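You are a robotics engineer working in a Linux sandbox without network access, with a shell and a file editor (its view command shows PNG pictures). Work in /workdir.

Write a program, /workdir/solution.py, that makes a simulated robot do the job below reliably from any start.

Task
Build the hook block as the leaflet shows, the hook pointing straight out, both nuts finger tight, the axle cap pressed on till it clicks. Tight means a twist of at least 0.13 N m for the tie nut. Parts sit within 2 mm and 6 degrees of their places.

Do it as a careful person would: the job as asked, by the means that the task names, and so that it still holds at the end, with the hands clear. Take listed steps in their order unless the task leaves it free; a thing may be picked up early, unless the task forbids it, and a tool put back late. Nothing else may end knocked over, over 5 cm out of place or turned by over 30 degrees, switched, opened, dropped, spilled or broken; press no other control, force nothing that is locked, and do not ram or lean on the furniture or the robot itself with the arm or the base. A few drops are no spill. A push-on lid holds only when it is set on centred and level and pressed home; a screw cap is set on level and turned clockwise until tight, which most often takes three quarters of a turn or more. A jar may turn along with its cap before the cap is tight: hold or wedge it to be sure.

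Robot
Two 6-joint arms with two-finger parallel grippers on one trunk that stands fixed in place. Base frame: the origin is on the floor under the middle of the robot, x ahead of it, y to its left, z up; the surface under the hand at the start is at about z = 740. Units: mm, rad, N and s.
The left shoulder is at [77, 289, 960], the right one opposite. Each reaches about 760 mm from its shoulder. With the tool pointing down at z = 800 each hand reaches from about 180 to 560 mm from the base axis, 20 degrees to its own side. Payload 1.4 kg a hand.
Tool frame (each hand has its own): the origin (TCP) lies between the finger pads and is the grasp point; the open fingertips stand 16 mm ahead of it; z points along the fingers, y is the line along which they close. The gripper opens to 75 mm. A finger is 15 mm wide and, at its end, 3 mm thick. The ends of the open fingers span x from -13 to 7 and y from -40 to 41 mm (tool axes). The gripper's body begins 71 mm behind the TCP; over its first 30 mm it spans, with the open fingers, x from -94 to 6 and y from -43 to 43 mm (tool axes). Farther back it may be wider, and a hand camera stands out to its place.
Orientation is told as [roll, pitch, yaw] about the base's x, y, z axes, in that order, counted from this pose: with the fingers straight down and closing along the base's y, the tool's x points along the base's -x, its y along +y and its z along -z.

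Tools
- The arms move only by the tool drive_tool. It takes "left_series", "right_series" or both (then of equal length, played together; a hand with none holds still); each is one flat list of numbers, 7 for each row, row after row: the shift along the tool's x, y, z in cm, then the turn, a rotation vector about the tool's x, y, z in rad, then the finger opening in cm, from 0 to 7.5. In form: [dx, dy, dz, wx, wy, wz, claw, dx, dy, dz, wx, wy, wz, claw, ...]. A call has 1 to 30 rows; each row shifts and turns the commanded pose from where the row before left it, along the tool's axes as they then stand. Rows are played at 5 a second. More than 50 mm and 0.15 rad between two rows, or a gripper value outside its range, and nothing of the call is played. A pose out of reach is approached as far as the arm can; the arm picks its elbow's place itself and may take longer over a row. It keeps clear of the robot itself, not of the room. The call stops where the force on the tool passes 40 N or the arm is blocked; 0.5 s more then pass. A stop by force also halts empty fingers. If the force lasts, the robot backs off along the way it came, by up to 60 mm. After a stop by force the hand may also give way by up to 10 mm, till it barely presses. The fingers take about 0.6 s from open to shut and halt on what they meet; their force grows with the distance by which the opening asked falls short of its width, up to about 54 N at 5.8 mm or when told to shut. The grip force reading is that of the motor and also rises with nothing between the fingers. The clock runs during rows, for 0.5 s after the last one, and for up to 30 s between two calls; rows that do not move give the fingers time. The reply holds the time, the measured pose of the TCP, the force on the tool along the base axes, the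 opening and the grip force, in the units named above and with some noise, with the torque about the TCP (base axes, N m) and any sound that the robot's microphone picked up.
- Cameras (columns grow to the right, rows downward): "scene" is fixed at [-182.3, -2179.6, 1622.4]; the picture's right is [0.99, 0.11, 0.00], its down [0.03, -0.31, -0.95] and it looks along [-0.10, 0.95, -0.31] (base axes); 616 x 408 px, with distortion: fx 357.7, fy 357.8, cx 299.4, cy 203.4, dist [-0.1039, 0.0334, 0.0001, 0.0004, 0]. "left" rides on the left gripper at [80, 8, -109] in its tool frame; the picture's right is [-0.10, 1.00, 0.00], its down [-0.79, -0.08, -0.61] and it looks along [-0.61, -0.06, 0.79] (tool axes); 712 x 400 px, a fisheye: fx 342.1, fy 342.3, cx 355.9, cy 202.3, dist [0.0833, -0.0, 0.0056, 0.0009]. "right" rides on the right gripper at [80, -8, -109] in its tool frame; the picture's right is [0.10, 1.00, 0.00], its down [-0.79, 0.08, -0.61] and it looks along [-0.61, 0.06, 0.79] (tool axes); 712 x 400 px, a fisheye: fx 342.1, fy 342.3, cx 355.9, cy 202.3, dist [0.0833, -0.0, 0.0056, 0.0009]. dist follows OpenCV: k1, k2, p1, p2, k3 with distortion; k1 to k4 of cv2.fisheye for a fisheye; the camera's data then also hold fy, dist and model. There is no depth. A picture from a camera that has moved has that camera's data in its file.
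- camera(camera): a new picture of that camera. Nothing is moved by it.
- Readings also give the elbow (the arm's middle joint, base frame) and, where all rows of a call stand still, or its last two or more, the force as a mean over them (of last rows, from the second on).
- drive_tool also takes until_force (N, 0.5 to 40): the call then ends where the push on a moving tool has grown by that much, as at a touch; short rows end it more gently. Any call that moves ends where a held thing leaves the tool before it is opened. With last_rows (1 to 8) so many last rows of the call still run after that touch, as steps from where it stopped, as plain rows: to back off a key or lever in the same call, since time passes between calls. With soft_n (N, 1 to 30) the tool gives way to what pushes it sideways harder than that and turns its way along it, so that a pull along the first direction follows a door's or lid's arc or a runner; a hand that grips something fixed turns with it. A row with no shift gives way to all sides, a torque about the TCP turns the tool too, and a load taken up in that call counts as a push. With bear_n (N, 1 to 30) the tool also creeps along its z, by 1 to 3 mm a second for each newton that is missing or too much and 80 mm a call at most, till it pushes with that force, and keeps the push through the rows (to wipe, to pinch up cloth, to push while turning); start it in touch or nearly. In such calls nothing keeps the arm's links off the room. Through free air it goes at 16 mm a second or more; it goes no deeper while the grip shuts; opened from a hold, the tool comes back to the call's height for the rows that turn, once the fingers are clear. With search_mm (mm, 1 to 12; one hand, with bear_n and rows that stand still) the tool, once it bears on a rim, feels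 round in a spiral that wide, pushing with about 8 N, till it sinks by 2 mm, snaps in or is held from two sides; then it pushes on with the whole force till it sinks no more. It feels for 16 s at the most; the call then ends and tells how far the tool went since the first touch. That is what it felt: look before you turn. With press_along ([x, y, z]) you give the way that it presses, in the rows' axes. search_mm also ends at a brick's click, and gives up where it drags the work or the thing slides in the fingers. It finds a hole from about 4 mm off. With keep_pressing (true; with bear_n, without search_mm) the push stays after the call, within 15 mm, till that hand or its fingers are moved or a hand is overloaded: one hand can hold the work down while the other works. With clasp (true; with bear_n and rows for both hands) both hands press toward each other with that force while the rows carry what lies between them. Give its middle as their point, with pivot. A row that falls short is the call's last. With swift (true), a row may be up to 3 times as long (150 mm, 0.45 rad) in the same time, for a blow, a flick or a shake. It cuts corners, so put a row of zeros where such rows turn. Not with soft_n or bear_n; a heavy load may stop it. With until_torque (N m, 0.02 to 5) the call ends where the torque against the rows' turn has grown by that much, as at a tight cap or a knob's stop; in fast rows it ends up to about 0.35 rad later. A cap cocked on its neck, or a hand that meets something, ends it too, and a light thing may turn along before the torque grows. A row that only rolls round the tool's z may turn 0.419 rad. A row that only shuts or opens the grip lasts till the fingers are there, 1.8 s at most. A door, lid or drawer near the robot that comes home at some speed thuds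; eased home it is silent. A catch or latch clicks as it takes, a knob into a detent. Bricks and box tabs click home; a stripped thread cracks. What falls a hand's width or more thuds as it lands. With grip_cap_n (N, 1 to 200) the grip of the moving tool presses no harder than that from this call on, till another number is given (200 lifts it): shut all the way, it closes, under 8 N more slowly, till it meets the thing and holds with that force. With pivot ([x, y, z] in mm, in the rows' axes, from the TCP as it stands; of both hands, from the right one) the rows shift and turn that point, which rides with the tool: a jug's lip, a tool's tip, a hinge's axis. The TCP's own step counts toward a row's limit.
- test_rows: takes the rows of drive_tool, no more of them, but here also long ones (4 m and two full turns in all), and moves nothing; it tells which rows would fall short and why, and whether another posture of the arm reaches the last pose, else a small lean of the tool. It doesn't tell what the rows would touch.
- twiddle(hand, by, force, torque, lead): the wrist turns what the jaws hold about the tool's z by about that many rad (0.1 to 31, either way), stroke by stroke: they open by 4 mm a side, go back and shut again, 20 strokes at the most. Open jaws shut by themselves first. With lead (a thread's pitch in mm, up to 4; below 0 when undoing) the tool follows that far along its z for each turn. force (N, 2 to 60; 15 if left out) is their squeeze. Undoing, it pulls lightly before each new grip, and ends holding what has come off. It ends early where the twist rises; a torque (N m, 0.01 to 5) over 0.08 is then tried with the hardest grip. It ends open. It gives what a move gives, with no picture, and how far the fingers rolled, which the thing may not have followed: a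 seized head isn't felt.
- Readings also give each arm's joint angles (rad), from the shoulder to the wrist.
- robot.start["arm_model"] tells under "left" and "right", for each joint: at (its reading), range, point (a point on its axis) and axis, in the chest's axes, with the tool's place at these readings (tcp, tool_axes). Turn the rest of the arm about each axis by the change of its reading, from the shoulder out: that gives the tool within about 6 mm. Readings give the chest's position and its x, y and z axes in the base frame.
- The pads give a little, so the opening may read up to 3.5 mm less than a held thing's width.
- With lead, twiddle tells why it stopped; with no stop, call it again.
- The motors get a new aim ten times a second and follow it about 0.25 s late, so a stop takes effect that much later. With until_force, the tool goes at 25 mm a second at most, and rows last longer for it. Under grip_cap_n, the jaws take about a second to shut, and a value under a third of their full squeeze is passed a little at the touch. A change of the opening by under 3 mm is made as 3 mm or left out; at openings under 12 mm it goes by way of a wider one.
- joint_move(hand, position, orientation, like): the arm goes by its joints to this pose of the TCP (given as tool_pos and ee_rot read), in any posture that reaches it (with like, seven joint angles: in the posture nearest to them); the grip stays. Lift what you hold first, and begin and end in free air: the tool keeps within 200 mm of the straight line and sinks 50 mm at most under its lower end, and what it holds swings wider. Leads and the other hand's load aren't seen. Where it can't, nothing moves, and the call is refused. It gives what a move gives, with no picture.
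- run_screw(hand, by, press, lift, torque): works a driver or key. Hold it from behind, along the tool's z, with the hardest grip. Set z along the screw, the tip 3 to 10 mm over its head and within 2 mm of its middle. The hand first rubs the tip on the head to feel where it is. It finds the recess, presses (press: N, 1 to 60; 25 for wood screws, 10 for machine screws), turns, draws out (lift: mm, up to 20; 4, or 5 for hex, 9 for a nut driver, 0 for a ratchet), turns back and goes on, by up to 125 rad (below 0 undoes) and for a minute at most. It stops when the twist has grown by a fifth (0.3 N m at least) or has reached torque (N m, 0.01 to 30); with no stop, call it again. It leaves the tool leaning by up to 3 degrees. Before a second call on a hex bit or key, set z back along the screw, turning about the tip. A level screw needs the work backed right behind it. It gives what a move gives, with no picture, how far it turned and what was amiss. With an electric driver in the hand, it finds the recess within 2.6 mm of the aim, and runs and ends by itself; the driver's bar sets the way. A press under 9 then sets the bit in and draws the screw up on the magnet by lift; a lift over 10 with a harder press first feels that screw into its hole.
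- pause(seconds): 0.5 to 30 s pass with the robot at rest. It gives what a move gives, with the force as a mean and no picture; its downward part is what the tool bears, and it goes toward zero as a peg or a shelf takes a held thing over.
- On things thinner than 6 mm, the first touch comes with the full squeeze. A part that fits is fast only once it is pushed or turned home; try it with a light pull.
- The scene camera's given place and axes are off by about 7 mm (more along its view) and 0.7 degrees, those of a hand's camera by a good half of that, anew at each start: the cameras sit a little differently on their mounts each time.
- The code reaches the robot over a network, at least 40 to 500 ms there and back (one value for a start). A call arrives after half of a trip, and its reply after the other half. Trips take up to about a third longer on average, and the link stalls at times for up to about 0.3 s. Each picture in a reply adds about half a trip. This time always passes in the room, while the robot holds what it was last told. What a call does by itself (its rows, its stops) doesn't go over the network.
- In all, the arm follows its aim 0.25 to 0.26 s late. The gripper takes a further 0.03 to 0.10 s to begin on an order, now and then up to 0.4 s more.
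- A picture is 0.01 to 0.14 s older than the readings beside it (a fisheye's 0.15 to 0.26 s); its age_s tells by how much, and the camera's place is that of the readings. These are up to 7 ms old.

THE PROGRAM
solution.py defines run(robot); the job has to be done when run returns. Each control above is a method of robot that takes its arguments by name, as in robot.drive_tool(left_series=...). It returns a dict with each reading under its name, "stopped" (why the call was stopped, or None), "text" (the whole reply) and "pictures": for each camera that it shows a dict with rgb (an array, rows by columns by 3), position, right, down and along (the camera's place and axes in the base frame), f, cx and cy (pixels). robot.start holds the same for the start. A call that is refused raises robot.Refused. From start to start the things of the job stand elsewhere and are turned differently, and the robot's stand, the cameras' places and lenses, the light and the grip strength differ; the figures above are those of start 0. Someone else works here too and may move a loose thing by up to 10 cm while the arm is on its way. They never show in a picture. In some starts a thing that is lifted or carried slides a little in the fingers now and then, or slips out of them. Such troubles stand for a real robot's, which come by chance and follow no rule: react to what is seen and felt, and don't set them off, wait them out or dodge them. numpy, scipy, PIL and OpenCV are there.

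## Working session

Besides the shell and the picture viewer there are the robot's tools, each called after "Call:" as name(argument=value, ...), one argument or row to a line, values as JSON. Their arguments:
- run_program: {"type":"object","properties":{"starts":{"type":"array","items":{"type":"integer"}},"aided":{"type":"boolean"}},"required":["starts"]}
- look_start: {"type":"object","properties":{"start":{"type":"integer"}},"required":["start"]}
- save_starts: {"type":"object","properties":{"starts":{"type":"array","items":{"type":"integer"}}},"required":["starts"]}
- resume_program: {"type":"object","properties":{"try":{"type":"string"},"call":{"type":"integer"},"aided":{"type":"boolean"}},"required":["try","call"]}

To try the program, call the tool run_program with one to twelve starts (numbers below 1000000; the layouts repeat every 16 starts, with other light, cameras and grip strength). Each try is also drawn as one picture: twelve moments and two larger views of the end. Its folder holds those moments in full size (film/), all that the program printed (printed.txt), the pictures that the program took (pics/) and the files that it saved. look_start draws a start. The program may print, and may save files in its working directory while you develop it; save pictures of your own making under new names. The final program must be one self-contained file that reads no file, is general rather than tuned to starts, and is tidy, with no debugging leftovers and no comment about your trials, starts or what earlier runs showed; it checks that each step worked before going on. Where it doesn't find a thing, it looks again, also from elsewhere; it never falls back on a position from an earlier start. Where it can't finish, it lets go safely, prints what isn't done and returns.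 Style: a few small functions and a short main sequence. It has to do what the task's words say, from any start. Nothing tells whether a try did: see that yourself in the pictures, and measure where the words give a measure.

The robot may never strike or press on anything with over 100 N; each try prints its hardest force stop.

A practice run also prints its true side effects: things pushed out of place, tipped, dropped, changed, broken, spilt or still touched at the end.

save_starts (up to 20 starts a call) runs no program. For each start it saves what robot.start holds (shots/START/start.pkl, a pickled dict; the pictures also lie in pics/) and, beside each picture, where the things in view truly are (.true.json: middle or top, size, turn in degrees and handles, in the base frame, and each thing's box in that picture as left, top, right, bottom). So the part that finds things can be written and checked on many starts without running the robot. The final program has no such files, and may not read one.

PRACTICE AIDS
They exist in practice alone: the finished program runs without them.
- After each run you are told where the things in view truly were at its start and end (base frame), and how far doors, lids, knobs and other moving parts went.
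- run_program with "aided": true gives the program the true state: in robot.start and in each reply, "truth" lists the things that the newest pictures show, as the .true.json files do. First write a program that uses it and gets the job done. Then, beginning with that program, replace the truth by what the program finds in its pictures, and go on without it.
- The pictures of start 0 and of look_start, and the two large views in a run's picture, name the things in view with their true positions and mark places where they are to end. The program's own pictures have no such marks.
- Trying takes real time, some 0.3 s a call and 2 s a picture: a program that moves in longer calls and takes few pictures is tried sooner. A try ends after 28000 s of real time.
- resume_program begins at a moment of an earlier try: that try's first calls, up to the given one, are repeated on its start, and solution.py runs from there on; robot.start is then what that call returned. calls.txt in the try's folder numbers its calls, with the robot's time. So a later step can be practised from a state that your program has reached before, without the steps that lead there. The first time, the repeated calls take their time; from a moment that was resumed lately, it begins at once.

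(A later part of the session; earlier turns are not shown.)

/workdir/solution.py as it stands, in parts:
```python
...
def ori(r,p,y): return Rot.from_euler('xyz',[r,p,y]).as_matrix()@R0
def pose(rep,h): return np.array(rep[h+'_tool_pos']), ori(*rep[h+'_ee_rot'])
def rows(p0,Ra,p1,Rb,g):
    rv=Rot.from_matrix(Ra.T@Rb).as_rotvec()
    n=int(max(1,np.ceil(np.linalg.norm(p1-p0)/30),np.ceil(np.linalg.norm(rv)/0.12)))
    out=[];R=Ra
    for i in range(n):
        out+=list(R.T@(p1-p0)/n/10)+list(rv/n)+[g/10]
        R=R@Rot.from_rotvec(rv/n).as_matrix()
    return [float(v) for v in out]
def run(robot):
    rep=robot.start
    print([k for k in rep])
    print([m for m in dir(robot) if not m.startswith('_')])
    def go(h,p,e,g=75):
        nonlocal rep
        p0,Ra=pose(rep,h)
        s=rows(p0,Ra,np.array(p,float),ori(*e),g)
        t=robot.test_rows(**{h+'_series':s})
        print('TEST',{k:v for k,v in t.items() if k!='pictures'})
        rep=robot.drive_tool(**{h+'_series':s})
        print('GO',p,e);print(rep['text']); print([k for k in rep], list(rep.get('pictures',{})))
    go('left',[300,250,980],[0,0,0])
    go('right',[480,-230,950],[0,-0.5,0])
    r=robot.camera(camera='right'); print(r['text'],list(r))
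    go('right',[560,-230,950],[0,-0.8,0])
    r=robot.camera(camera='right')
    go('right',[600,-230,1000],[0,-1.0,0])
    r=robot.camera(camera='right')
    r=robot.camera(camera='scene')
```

View /workdir/runs/002_start0/film.png

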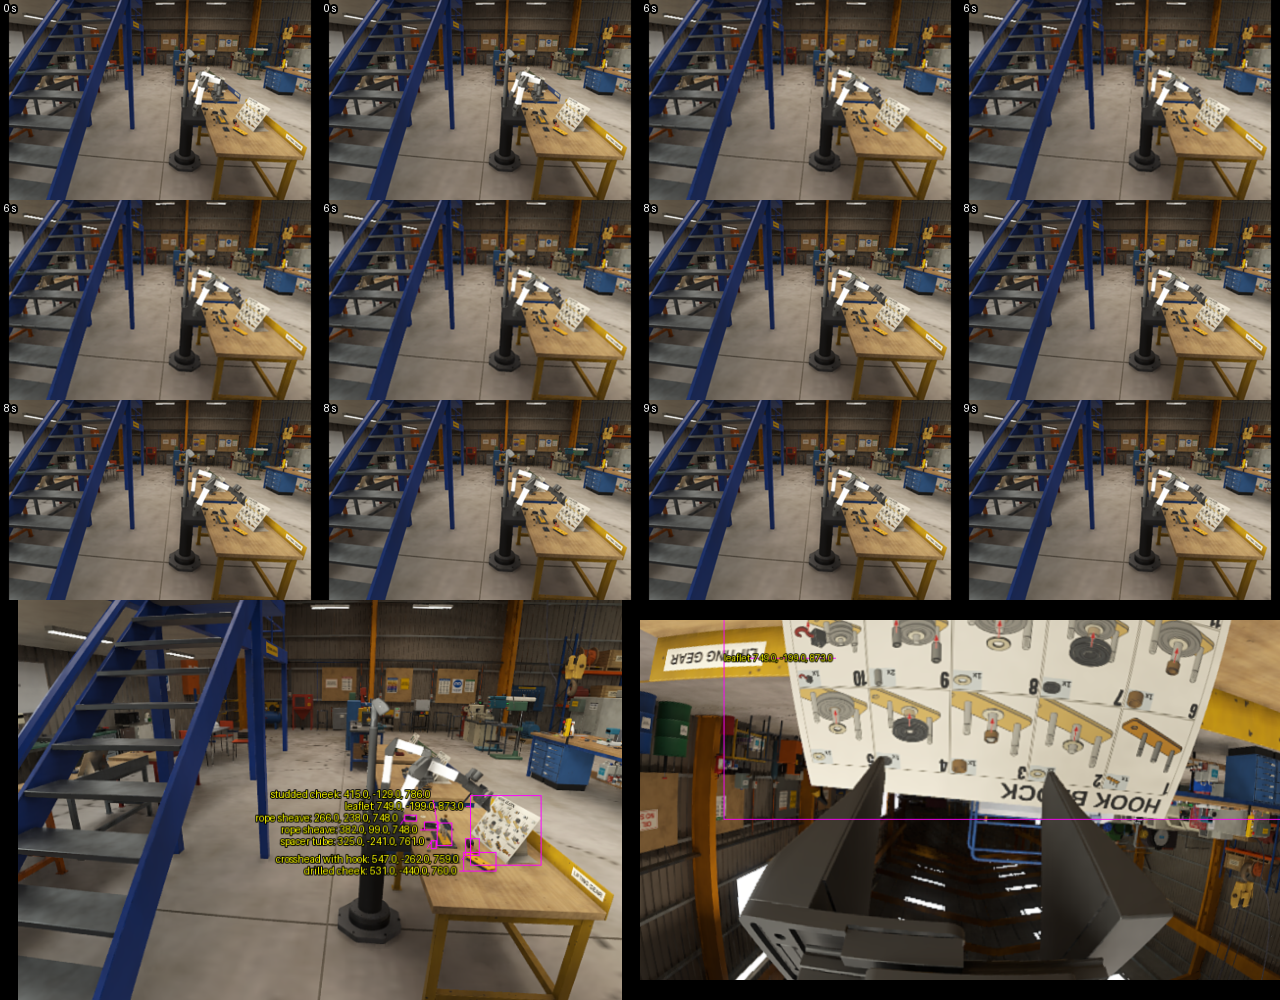

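```bash
cd /workdir; python3 - <<'EOF'
s=open('solution.py').read()
i=s.index("def run(robot)")
s=s[:i]+'''def run(robot):
    rep=robot.start
    def go(h,p,e,g=75):
        nonlocal rep
        p0,Ra=pose(rep,h)
        s=rows(p0,Ra,np.array(p,float),ori(*e),g)
        rep=robot.drive_tool(**{h+'_series':s})
        print('GO',p,e,rep[h+'_tool_pos'],rep[h+'_ee_rot'],rep['stopped'])
    go('left',[250,350,980],[0,0,0])
    yaw=np.radians(9)
    u=np.array([-np.sin(yaw),np.cos(yaw),0]); n=np.array([np.cos(yaw),np.sin(yaw),0])
    go('right',[480,-230,1000],[0,-0.8,yaw])
    for z,back in [(1030,100),(950,105),(875,125)]:
        for a in [150,50,-50,-150]:
            p=np.array([749,-199,z])+u*a-n*back
            go('right',p,[0,-0.9,yaw])
            robot.camera(camera='right')
'''
open('solution.py','w').write(s)
EOF
```

```text
(no output)
```

Call:
run_program(
  starts=[0],
)

```text
start 0: the program ran to its end; ended at 30 s after 26 calls; force stops 0; side effects: none; picture: runs/003_start0/film.png
truly, at the start (base frame, mm): sheave washer middle [367.0, 284.0, 741.0], turned -46.0 degrees; sheave bush middle [322.0, 18.0, 748.0], turned -3.0 degrees; rope sheave middle [382.0, 99.0, 748.0], turned -84.0 degrees; sheave washer middle [284.0, 250.0, 757.0], turned -105.0 degrees; sheave bush middle [534.0, 301.0, 748.0], turned 163.0 degrees; rope sheave middle [266.0, 238.0, 748.0], turned 80.0 degrees; sheave washer middle [428.0, 65.0, 750.0], turned -133.0 degrees; spacer tube middle [233.0, 24.0, 761.0], turned -116.0 degrees; spacer tube middle [325.0, -241.0, 761.0], turned -165.0 degrees; crosshead with hook middle [547.0, -262.0, 759.0], turned -85.0 degrees; drilled cheek middle [531.0, -440.0, 760.0], turned -64.0 degrees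; tie nut middle [289.0, -305.0, 746.0], turned 132.0 degrees; tie nut middle [356.0, -558.0, 746.0], turned -174.0 degrees; axle cap middle [319.0, -137.0, 746.0], turned -132.0 degrees; studded cheek middle [415.0, -129.0, 786.0], turned -90.0 degrees; long washer rest middle [500.0, 140.0, 748.0], turned -90.0 degrees
truly, at the end (base frame, mm): sheave washer middle [367.0, 284.0, 741.0], turned -46.0 degrees; sheave bush middle [322.0, 18.0, 748.0], turned -3.0 degrees; rope sheave middle [382.0, 99.0, 748.0], turned -84.0 degrees; sheave washer middle [284.0, 250.0, 757.0], turned -105.0 degrees; sheave bush middle [534.0, 301.0, 748.0], turned 163.0 degrees; rope sheave middle [266.0, 238.0, 748.0], turned 80.0 degrees; sheave washer middle [428.0, 65.0, 750.0], turned -133.0 degrees; spacer tube middle [233.0, 24.0, 761.0], turned -116.0 degrees; spacer tube middle [325.0, -241.0, 761.0], turned -165.0 degrees; crosshead with hook middle [547.0, -262.0, 759.0], turned -85.0 degrees; drilled cheek middle [531.0, -440.0, 760.0], turned -64.0 degrees; tie nut middle [289.0, -305.0, 746.0], turned 132.0 degrees; tie nut middle [356.0, -558.0, 746.0], turned -174.0 degrees; axle cap middle [319.0, -137.0, 746.0], turned -132.0 degrees; cheek rest middle [531.0, -440.0, 748.0], turned -64.0 degrees; leaflet middle [749.0, -199.0, 873.0], turned -81.0 degrees
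GO [250, 350, 980] [0, 0, 0] [251.8, 351.8, 978.4] [0.009, -0.005, 0.0] None
GO [480, -230, 1000] [0, -0.8, np.float64(0.15707963267948966)] [479.0, -231.3, 999.5] [-0.005, -0.796, 0.159] None
GO [ 626.76599618  -66.49019541 1030.        ] [0, -0.9, np.float64(0.15707963267948966)] [626.8, -62.4, 1034.1] [0.011, -0.904, 0.159] None
GO [ 642.40944269 -165.25902947 1030.        ] [0, -0.9, np.float64(0.15707963267948966)] [642.1, -166.3, 1027.2] [-0.01, -0.893, 0.15] None
GO [ 658.05288919 -264.02786353 1030.        ] [0, -0.9, np.float64(0.15707963267948966)] [659.6, -265.3, 1030.8] [0.004, -0.911, 0.157] None
GO [ 673.6963357  -362.79669759 1030.        ] [0, -0.9, np.float64(0.15707963267948966)] [673.7, -363.2, 1030.9] [-0.002, -0.902, 0.157] None
GO [621.82755448 -67.27236774 950.        ] [0, -0.9, np.float64(0.15707963267948966)] [620.6, -67.4, 951.4] [0.005, -0.894, 0.158] None
GO [ 637.47100099 -166.0412018   950.        ] [0, -0.9, np.float64(0.15707963267948966)] [636.4, -166.6, 947.0] [0.002, -0.897, 0.154] None
GO [ 653.11444749 -264.81003586  950.        ] [0, -0.9, np.float64(0.15707963267948966)] [654.1, -264.5, 952.0] [0.002, -0.904, 0.154] None
GO [ 668.75789399 -363.57886992  950.        ] [0, -0.9, np.float64(0.15707963267948966)] [667.2, -362.8, 950.7] [0.0, -0.902, 0.155] None
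GO [602.07378767 -70.40105704 875.        ] [0, -0.9, np.float64(0.15707963267948966)] [600.9, -71.3, 873.7] [-0.009, -0.895, 0.169] None
GO [ 617.71723417 -169.1698911   875.        ] [0, -0.9, np.float64(0.15707963267948966)] [617.4, -169.5, 871.9] [0.002, -0.897, 0.155] None
GO [ 633.36068068 -267.93872516  875.        ] [0, -0.9, np.float64(0.15707963267948966)] [634.8, -266.4, 877.5] [0.0, -0.904, 0.157] None
GO [ 649.00412718 -366.70755922  875.        ] [0, -0.9, np.float64(0.15707963267948966)] [649.2, -367.7, 874.6] [0.0, -0.902, 0.157] None
```

```bash
cd /workdir; cat > tmp/leaf.py <<'EOF'
import cv2,json,glob,numpy as np
def proj(c,P):
    R=np.array([c['right'],c['down'],c['along']]);q=(P-np.array(c['position']))@R.T
    r=np.hypot(q[...,0],q[...,1]);th=np.arctan2(r,q[...,2]);k=c['dist']
    td=th*(1+k[0]*th**2+k[1]*th**4+k[2]*th**6+k[3]*th**8)
    return c['cx']+c['f']*td*q[...,0]/r, c['cy']+c['fy']*td*q[...,1]/r
fs=sorted(glob.glob('runs/003_start0/pics/*_right.json'))[1:]
yaw=np.radians(9);u=np.array([-np.sin(yaw),np.cos(yaw),0]); n=np.array([np.cos(yaw),np.sin(yaw),0])
top=np.array([749,-199,1005.]); bot=np.array([749,-199,740.])-96*n
v=(bot-top)/np.linalg.norm(bot-top)
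out=[]
for i,f in enumerate(fs):
    c=json.load(open(f));im=cv2.imread(f[:-4]+'png')
    a0=[150,50,-50,-150][i%4]; b0=[75,160,240][i//4]
    a,b=np.meshgrid(np.arange(-75,75,0.33),np.arange(-65,55,0.33))
    P=top+(a0-a)[...,None]*u+(b0+b)[...,None]*v
    x,y=proj(c,P)
    out.append(cv2.remap(im,x.astype('f4'),y.astype('f4'),cv2.INTER_CUBIC))
cv2.imwrite('tmp/leaf.png',np.vstack([np.hstack(out[i*4:i*4+4]) for i in range(3)]))
EOF
python3 tmp/leaf.py
```

```text
(no output)
```

View /workdir/tmp/leaf.png

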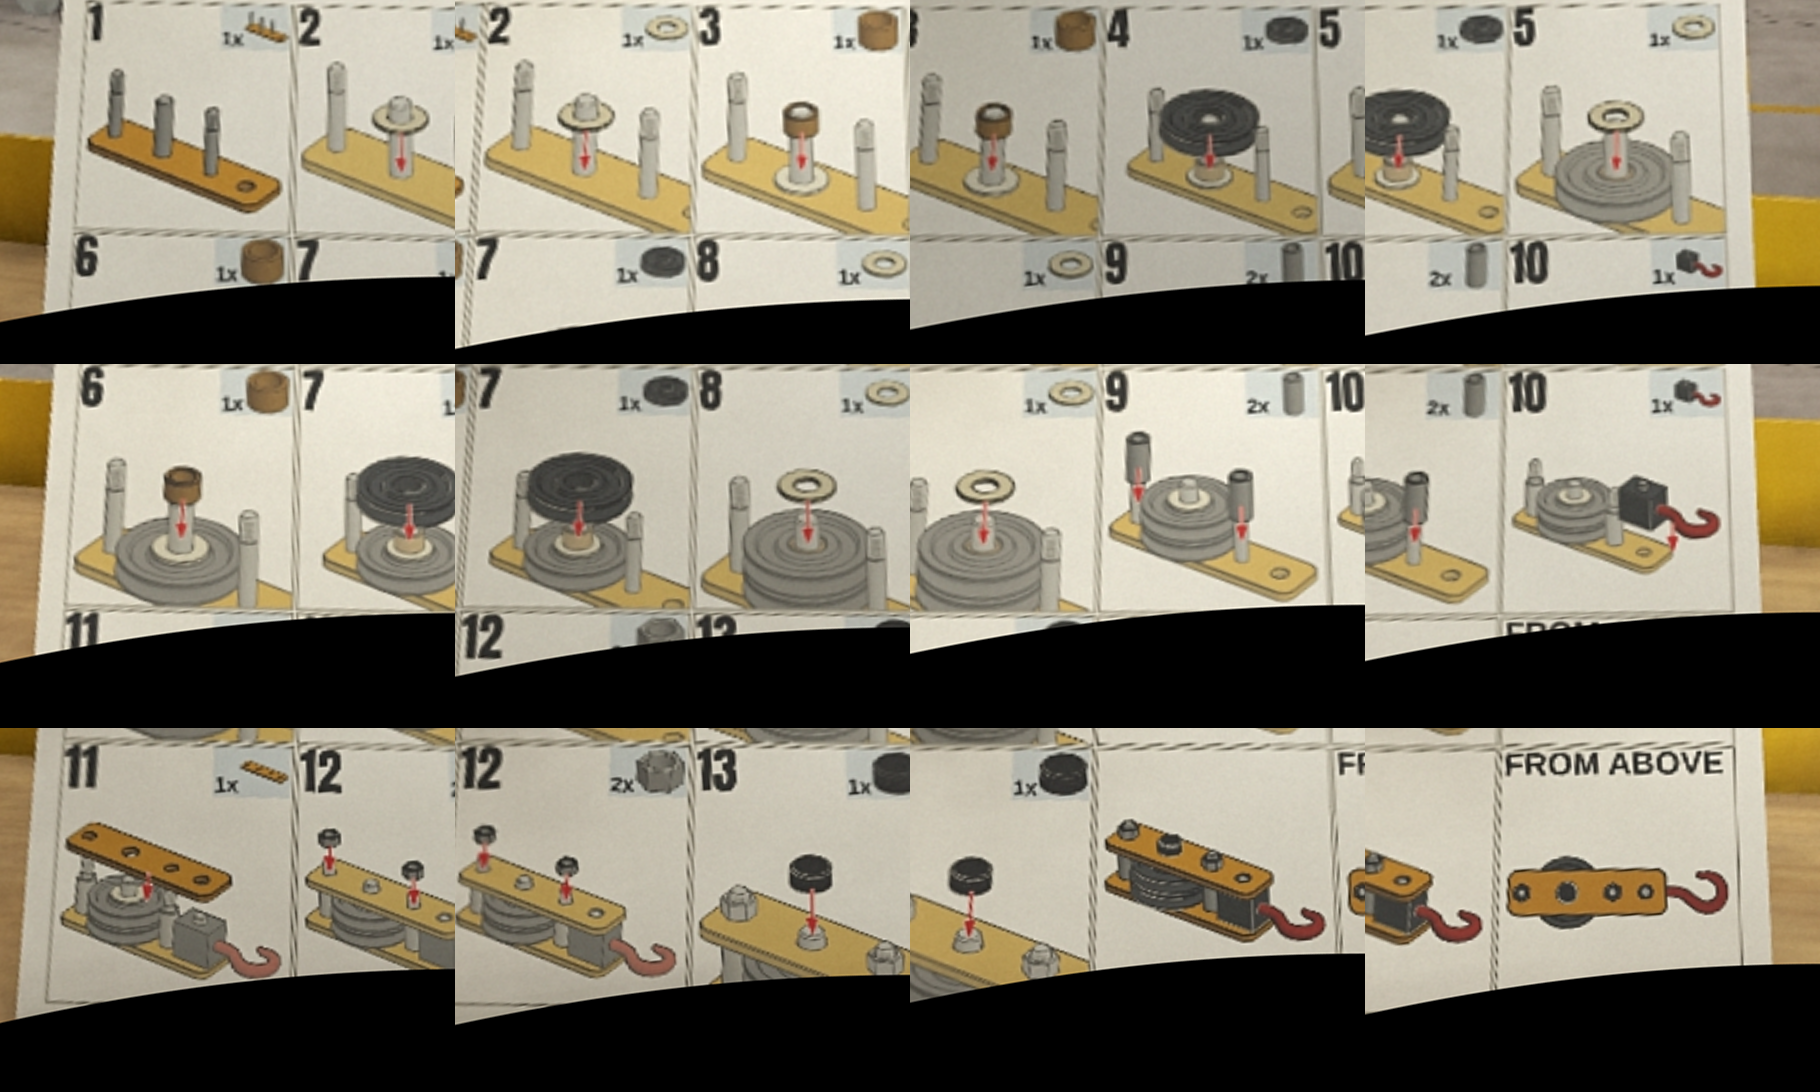

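```bash
cd /workdir; mkdir -p dev
cat > dev/base.py <<'EOF'
import numpy as np, pickle
from scipy.spatial.transform import Rotation as Rot
R0=np.diag([-1.,1,-1])
def ori(r,p,y): return Rot.from_euler('xyz',[r,p,y]).as_matrix()@R0
def pose(rep,h): return np.array(rep[h+'_tool_pos']), ori(*rep[h+'_ee_rot'])
def rows(p0,Ra,p1,Rb,g,step=30,turn=0.12):
    rv=Rot.from_matrix(Ra.T@Rb).as_rotvec()
    n=int(max(1,np.ceil(np.linalg.norm(p1-p0)/step),np.ceil(np.linalg.norm(rv)/turn)))
    out=[];R=Ra
    for i in range(n):
        out+=list(R.T@(p1-p0)/n/10)+list(rv/n)+[g/10]
        R=R@Rot.from_rotvec(rv/n).as_matrix()
    return [float(v) for v in out]
class Dev:
    def __init__(s,robot):
        s.robot=robot; s.rep=robot.start; s.log=[]; s.g={'left':75,'right':75}
    def note(s,tag,r):
        s.log.append((tag,{k:v for k,v in r.items() if k not in('pictures',)}))
    def go(s,h,p,e,g=None,step=30,**kw):
        if g is not None: s.g[h]=g
        p0,Ra=pose(s.rep,h)
        Rb=ori(*e) if len(np.ravel(e))==3 else e
        r=rows(p0,Ra,np.array(p,float),Rb,s.g[h],step)
        for i in range(0,len(r),210):
            s.rep=s.robot.drive_tool(**{h+'_series':r[i:i+210]},**kw)
        s.note(('go',h,list(p),e),s.rep)
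        return s.rep
    def pic(s,h,tag=''):
        r=s.robot.camera(camera=h); c=r['pictures'][h]
        s.log.append((('pic',h,tag),dict(c,rep={k:v for k,v in s.rep.items() if k not in('pictures','truth')},truth=r.get('truth'))))
        return c
    def look(s,h,P,e,dist=170,up=0.3,side=0.):
        R=ori(*e); a=np.arctan2(.61,.79)-up
        ray=np.array([-np.sin(a),side,np.cos(a)]); ray/=np.linalg.norm(ray)
        cam=np.array([80,8 if h=='left' else -8,-109.])
        p=np.array(P)-R@(cam+ray*dist)
        s.go(h,p,e); return p
    def save(s): pickle.dump(s.log,open('log.pkl','wb'))
EOF
cat > dev/e1.py <<'EOF'
def run(robot):
    d=Dev(robot)
    for g in [75,50,25,0,75]:
        d.go('right',[293,-160,991],[0,0,0],g); d.rep=robot.pause(seconds=1); d.pic('right',f'finger{g}')
    d.go('left',[250,350,980],[0,0,0])
    h='right'
    J=[415,-129,770]
    for e,dist in [([0,0,0],260),([0,0,0.7],260),([0,0,1.5],260),([0,0,0.7],230),([0,-0.5,0],230),([0,-0.8,0.3],210),([0,0,-0.7],260),([0,0,0],215)]:
        p=d.look(h,J,e,dist,0.25); d.pic(h,'jig')
    d.go(h,[400,-250,900],[0,0,0])
    for name,P in [('cap',[319,-137,746]),('spacer',[325,-241,761]),('nut',[289,-305,746])]:
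        d.look(h,P,[0,0,0],215 if name=='cap' else 185,0.2); d.pic(h,name)
        d.go(h,[400,-250,900],[0,0,0])
    d.look(h,[547,-262,759],[0,-0.2,0],190,0.15); d.pic(h,'cross')
    d.look(h,[547,-262,759],[0,-0.8,0],150,0.3); d.pic(h,'cross')
    d.look(h,[531,-440,760],[0,-0.1,0.4],230,0.3); d.pic(h,'cheek')
    d.look(h,[531,-440,760],[0,-0.8,0.4],200,0.35); d.pic(h,'cheek')
    d.go(h,[300,-400,950],[0,0,0])
    h='left'
    d.go(h,[350,130,900],[0,0,0])
    d.look(h,[382,99,748],[0,0,0],180,0.15); d.pic(h,'sheave')
    d.look(h,[382,99,748],[0,-0.7,0],150,0.25); d.pic(h,'sheave')
    d.go(h,[350,100,900],[0,0,0])
    d.look(h,[322,18,748],[0,0,-0.5],175,0.15); d.pic(h,'bush')
    d.go(h,[350,200,900],[0,0,0])
    d.look(h,[367,284,742],[0,0,0],170,0.1); d.pic(h,'washer')
    d.look(h,[500,140,748],[0,-0.5,0],200,0.3); d.pic(h,'rest')
    d.save()
EOF
cat dev/base.py dev/e1.py > solution.py
```

```text
(no output)
```

Call:
run_program(
  starts=[0],
  aided=true,
)

```text
start 0: the program ran to its end; ended at 79 s after 64 calls; force stops 0; side effects: none; picture: runs/004_start0/film.png
truly, at the start (base frame, mm): sheave washer middle [367.0, 284.0, 741.0], turned -46.0 degrees; sheave bush middle [322.0, 18.0, 748.0], turned -3.0 degrees; rope sheave middle [382.0, 99.0, 748.0], turned -84.0 degrees; sheave washer middle [284.0, 250.0, 757.0], turned -105.0 degrees; sheave bush middle [534.0, 301.0, 748.0], turned 163.0 degrees; rope sheave middle [266.0, 238.0, 748.0], turned 80.0 degrees; sheave washer middle [428.0, 65.0, 750.0], turned -133.0 degrees; spacer tube middle [233.0, 24.0, 761.0], turned -116.0 degrees; spacer tube middle [325.0, -241.0, 761.0], turned -165.0 degrees; crosshead with hook middle [547.0, -262.0, 759.0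], turned -85.0 degrees; drilled cheek middle [531.0, -440.0, 760.0], turned -64.0 degrees; tie nut middle [289.0, -305.0, 746.0], turned 132.0 degrees; tie nut middle [356.0, -558.0, 746.0], turned -174.0 degrees; axle cap middle [319.0, -137.0, 746.0], turned -132.0 degrees; studded cheek middle [415.0, -129.0, 786.0], turned -90.0 degrees; long washer rest middle [500.0, 140.0, 748.0], turned -90.0 degrees
truly, at the end (base frame, mm): sheave washer middle [367.0, 284.0, 741.0], turned -46.0 degrees; sheave bush middle [322.0, 18.0, 748.0], turned -3.0 degrees; rope sheave middle [382.0, 99.0, 748.0], turned -84.0 degrees; sheave washer middle [284.0, 250.0, 757.0], turned -105.0 degrees; sheave bush middle [534.0, 301.0, 748.0], turned 163.0 degrees; rope sheave middle [266.0, 238.0, 748.0], turned 80.0 degrees; sheave washer middle [428.0, 65.0, 750.0], turned -133.0 degrees; spacer tube middle [233.0, 24.0, 761.0], turned -116.0 degrees; spacer tube middle [325.0, -241.0, 761.0], turned -165.0 degrees; crosshead with hook middle [544.0, -263.0, 760.0], turned -82.0 degrees; drilled cheek middle [531.0, -440.0, 760.0], turned -64.0 degrees; tie nut middle [289.0, -305.0, 746.0], turned 132.0 degrees; tie nut middle [356.0, -558.0, 746.0], turned -174.0 degrees; axle cap middle [319.0, -137.0, 746.0], turned -132.0 degrees; long washer rest middle [500.0, 140.0, 748.0], turned -90.0 degrees; hook rest middle [400.0, -390.0, 748.0], turned -90.0 degrees
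```

```bash
cd /workdir; ls runs/004_start0; cat > dev/util.py <<'EOF'
import pickle,cv2,numpy as np
def load(run): return pickle.load(open(f'/workdir/runs/{run}/log.pkl','rb'))
def pics(run): return [(t,c) for t,c in load(run) if t[0]=='pic']
def sheet(ims,fn,cols=2,scale=1,labels=None):
    ims=[cv2.resize(i,None,fx=scale,fy=scale,interpolation=cv2.INTER_CUBIC) if scale!=1 else i.copy() for i in ims]
    H=max(i.shape[0] for i in ims);W=max(i.shape[1] for i in ims)
    out=np.zeros((H*((len(ims)+cols-1)//cols),W*cols,3),'u1')
    for k,i in enumerate(ims):
        i=np.ascontiguousarray(i)
        cv2.putText(i,str(labels[k]) if labels else str(k),(3,14),0,0.5,(255,0,255),1)
        out[k//cols*H:k//cols*H+i.shape[0],k%cols*W:k%cols*W+i.shape[1]]=i
    cv2.imwrite(fn,out[:,:,::-1])
EOF
python3 -c "
import sys; sys.path.insert(0,'dev')
from util import *
P=pics('004_start0')
sheet([c['rgb'] for t,c in P[1:13]],'tmp/a.png',3,0.8)
sheet([c['rgb'][:280,120:600] for t,c in P[13:]],'tmp/b.png',3,1.2)
for t,r in load('004_start0'):
    if t[0]=='go': print(t[1],np.round(t[2]),t[3],np.round(np.array(r[t[1]+'_tool_pos'])-t[2],1),np.round(np.array(r[t[1]+'_ee_rot'])-t[3],3),r[t[1]+'_ft_force'],r[t[1]+'_gripper_width'],r['stopped'])
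" | head -22
```

```text
calls.txt
film
film.png
log.pkl
pics
printed.txt
solution.py
right [ 293 -160  991] [0, 0, 0] [-0.1 -0.2  0. ] [0.005 0.    0.002] [0.1, 0.7, 0.5] 74.9 None
right [ 293 -160  991] [0, 0, 0] [-0.2  0.1 -0.1] [0.    0.    0.004] [-1.9, -1.4, -1.5] 50.0 None
right [ 293 -160  991] [0, 0, 0] [0.1 0.1 0. ] [ 0.    -0.001 -0.003] [-0.4, 1.3, 0.8] 24.8 None
right [ 293 -160  991] [0, 0, 0] [0.1 0.7 0. ] [-0.005 -0.002  0.   ] [-2.2, -1.1, -1.0] 0.0 None
right [ 293 -160  991] [0, 0, 0] [-0.5 -0.3 -0.2] [-0.002  0.002 -0.004] [-2.5, -1.8, -2.1] 74.9 None
left [250 350 980] [0, 0, 0] [ 1.   0.3 -0.8] [0.005 0.002 0.002] [0.3, 0.2, -1.7] 74.9 None
right [ 392. -121.  900.] [0, 0, 0] [-0.1  0.   0.9] [-0.002  0.002 -0.005] [-6.6, -3.4, -0.6] 74.9 None
right [ 392. -138.  900.] [0, 0, 0.7] [-0.3  0.4 -1.7] [ 0.    -0.003  0.002] [4.6, 1.7, 0.3] 74.9 None
right [ 405. -151.  900.] [0, 0, 1.5] [ 1.  -0.5  0.7] [0.003 0.    0.001] [-5.3, -3.6, -1.1] 74.9 None
right [ 401. -130.  872.] [0, 0, 0.7] [-0.1  1.   0.5] [ 0.002 -0.002  0.009] [-0.1, 0.6, -0.1] 74.9 None
right [ 356. -121.  854.] [0, -0.5, 0] [-0.6 -0.8 -1.7] [0.    0.004 0.   ] [3.8, 2.4, -0.9] 74.9 None
right [ 353. -140.  826.] [0, -0.8, 0.3] [ 0.8 -0.5  0.4] [-0.011 -0.005  0.   ] [1.9, 2.6, 0.2] 74.9 None
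right [ 403. -108.  900.] [0, 0, -0.7] [-0.4  1.1  0.8] [0.    0.    0.007] [-7.2, -3.0, -1.7] 74.9 None
right [ 410. -121.  858.] [0, 0, 0] [-0.8 -0.4  0.6] [ 0.002  0.004 -0.005] [-1.1, -0.9, -1.8] 74.9 None
right [ 400 -250  900] [0, 0, 0] [ 0.6 -0.1 -3.6] [-0.004  0.002 -0.005] [4.0, -0.2, -0.6] 74.9 None
right [ 304. -129.  830.] [0, 0, 0] [-0.   0.6  3.8] [ 0.01  -0.003  0.008] [1.1, -0.5, 2.2] 74.9 None
right [ 400 -250  900] [0, 0, 0] [-0.1 -1.4 -0.5] [-0.004 -0.002 -0.003] [-7.3, -0.2, 0.4] 74.9 None
right [ 323. -233.  818.] [0, 0, 0] [-1.9 -0.1 -0.7] [-0.004  0.002  0.   ] [1.2, -0.9, 0.7] 74.9 None
right [ 400 -250  900] [0, 0, 0] [1.3 0.3 0.5] [ 0.002 -0.002 -0.003] [-6.3, 0.0, -1.0] 74.9 None
right [ 287. -297.  803.] [0, 0, 0] [-2.5  0.6  1.1] [-0.002  0.002  0.004] [2.9, 2.4, -0.4] 74.9 None
right [ 400 -250  900] [0, 0, 0] [ 3.  -2.9 -1. ] [ 0.007 -0.004  0.   ] [-6.2, 0.0, -1.2] 74.9 None
right [ 524. -254.  812.] [0, -0.2, 0] [-3.   3.5 -1.1] [-0.002  0.006 -0.003] [-5.4, 0.3, 1.9] 74.9 None
```

View /workdir/tmp/a.png

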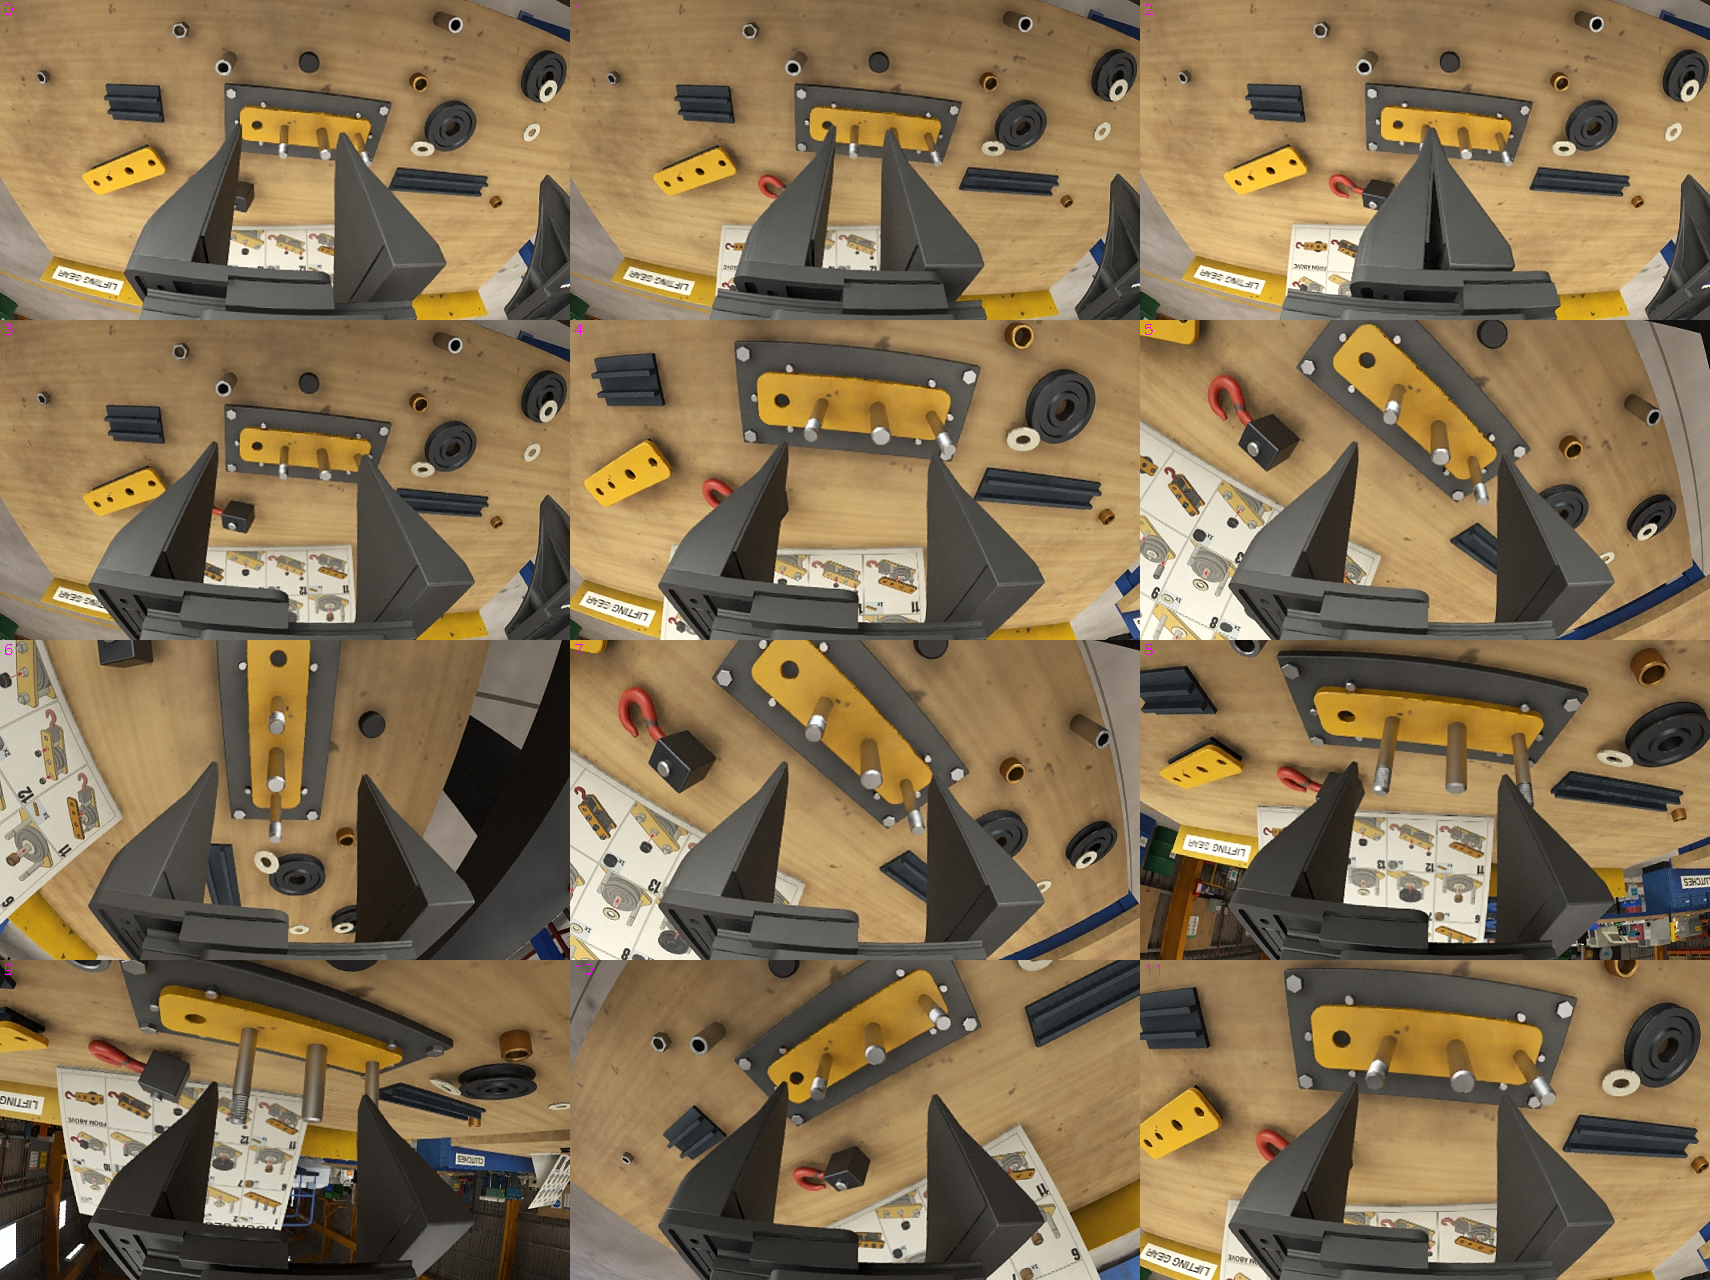

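View /workdir/tmp/b.png

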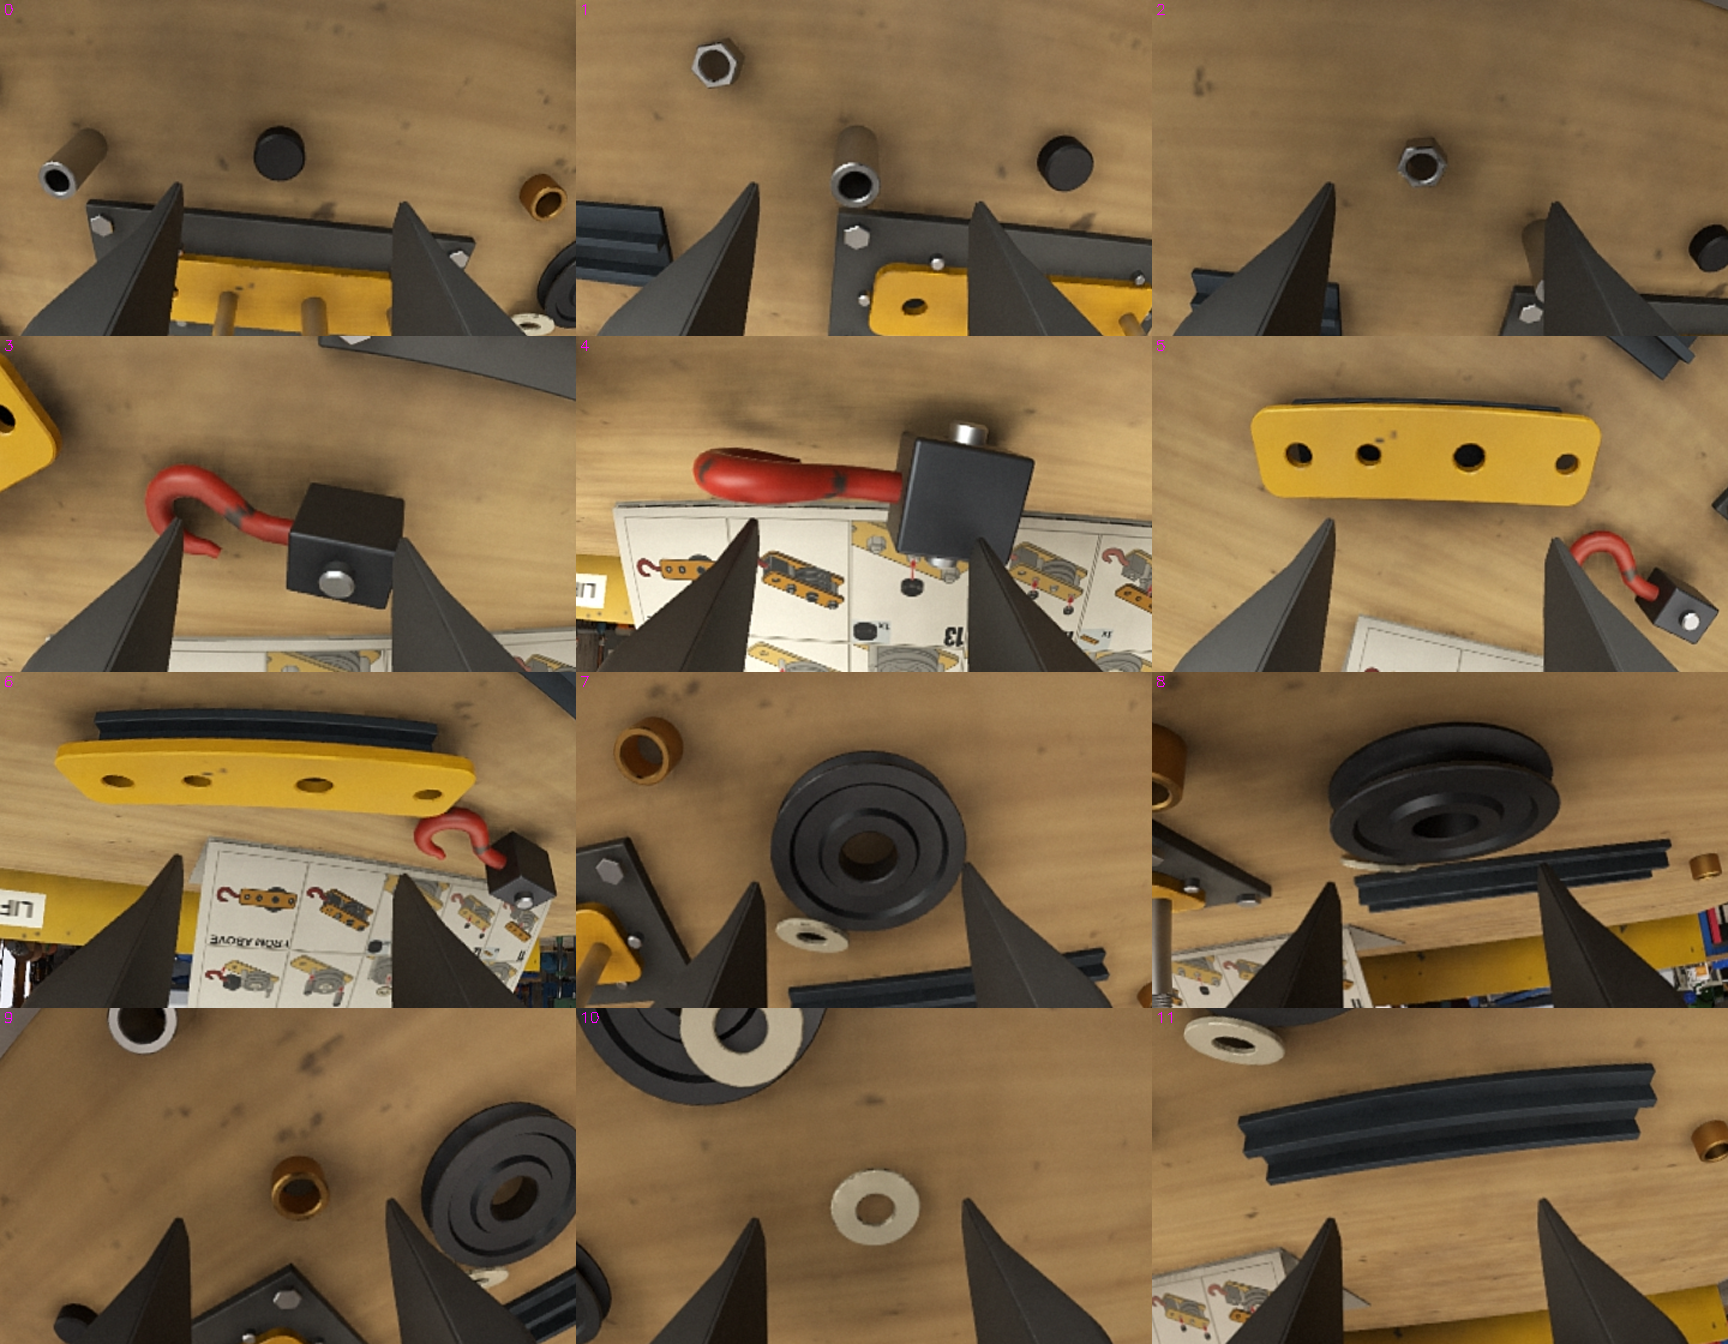

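```bash
cd /workdir; cat >> dev/util.py <<'EOF'
from scipy.spatial.transform import Rotation as Rot
def camR(c): 
    u,s,v=np.linalg.svd(np.array([c['right'],c['down'],c['along']]).T); return u@v
def projc(c,q):
    r=np.hypot(q[...,0],q[...,1])+1e-9;th=np.arctan2(r,q[...,2]);k=c['dist']
    td=th*(1+k[0]*th**2+k[1]*th**4+k[2]*th**6+k[3]*th**8)
    return np.stack([c['cx']+c['f']*td*q[...,0]/r, c['cy']+c['fy']*td*q[...,1]/r],-1)
def proj(c,P,R=None,t=None):
    R=camR(c) if R is None else R; t=np.array(c['position']) if t is None else t
    return projc(c,(np.asarray(P,float)-t)@R)
def rayc(c,uv):
    uv=np.asarray(uv,float); x=(uv[...,0]-c['cx'])/c['f'];y=(uv[...,1]-c['cy'])/c['fy'];td=np.hypot(x,y)+1e-12;k=c['dist'];th=td.copy()
    for _ in range(12): th=td/(1+k[0]*th**2+k[1]*th**4+k[2]*th**6+k[3]*th**8)
    return np.stack([np.sin(th)*x/td,np.sin(th)*y/td,np.cos(th)],-1)
def ortho(c,R,t,cx,cy,z,w,h,res):
    a,b=np.meshgrid(np.arange(-w/2,w/2,res),np.arange(-h/2,h/2,res))
    uv=proj(c,np.stack([cx+b,cy+a,z+0*a],-1),R,t).astype('f4')
    return cv2.remap(c['rgb'],uv[...,0],uv[...,1],cv2.INTER_CUBIC)
EOF
python3 -c "
import sys; sys.path.insert(0,'dev')
from util import *
P=pics('004_start0')
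def crop(i,x0,y0,w,h,s): return cv2.resize(P[i][1]['rgb'][y0:y0+h,x0:x0+w],None,fx=s,fy=s,interpolation=cv2.INTER_CUBIC)
a=crop(5,180,0,380,200,4); b=crop(10,130,0,440,220,3.45)
sheet([a,b],'tmp/a.png',1)
"
```

```text
(no output)
```

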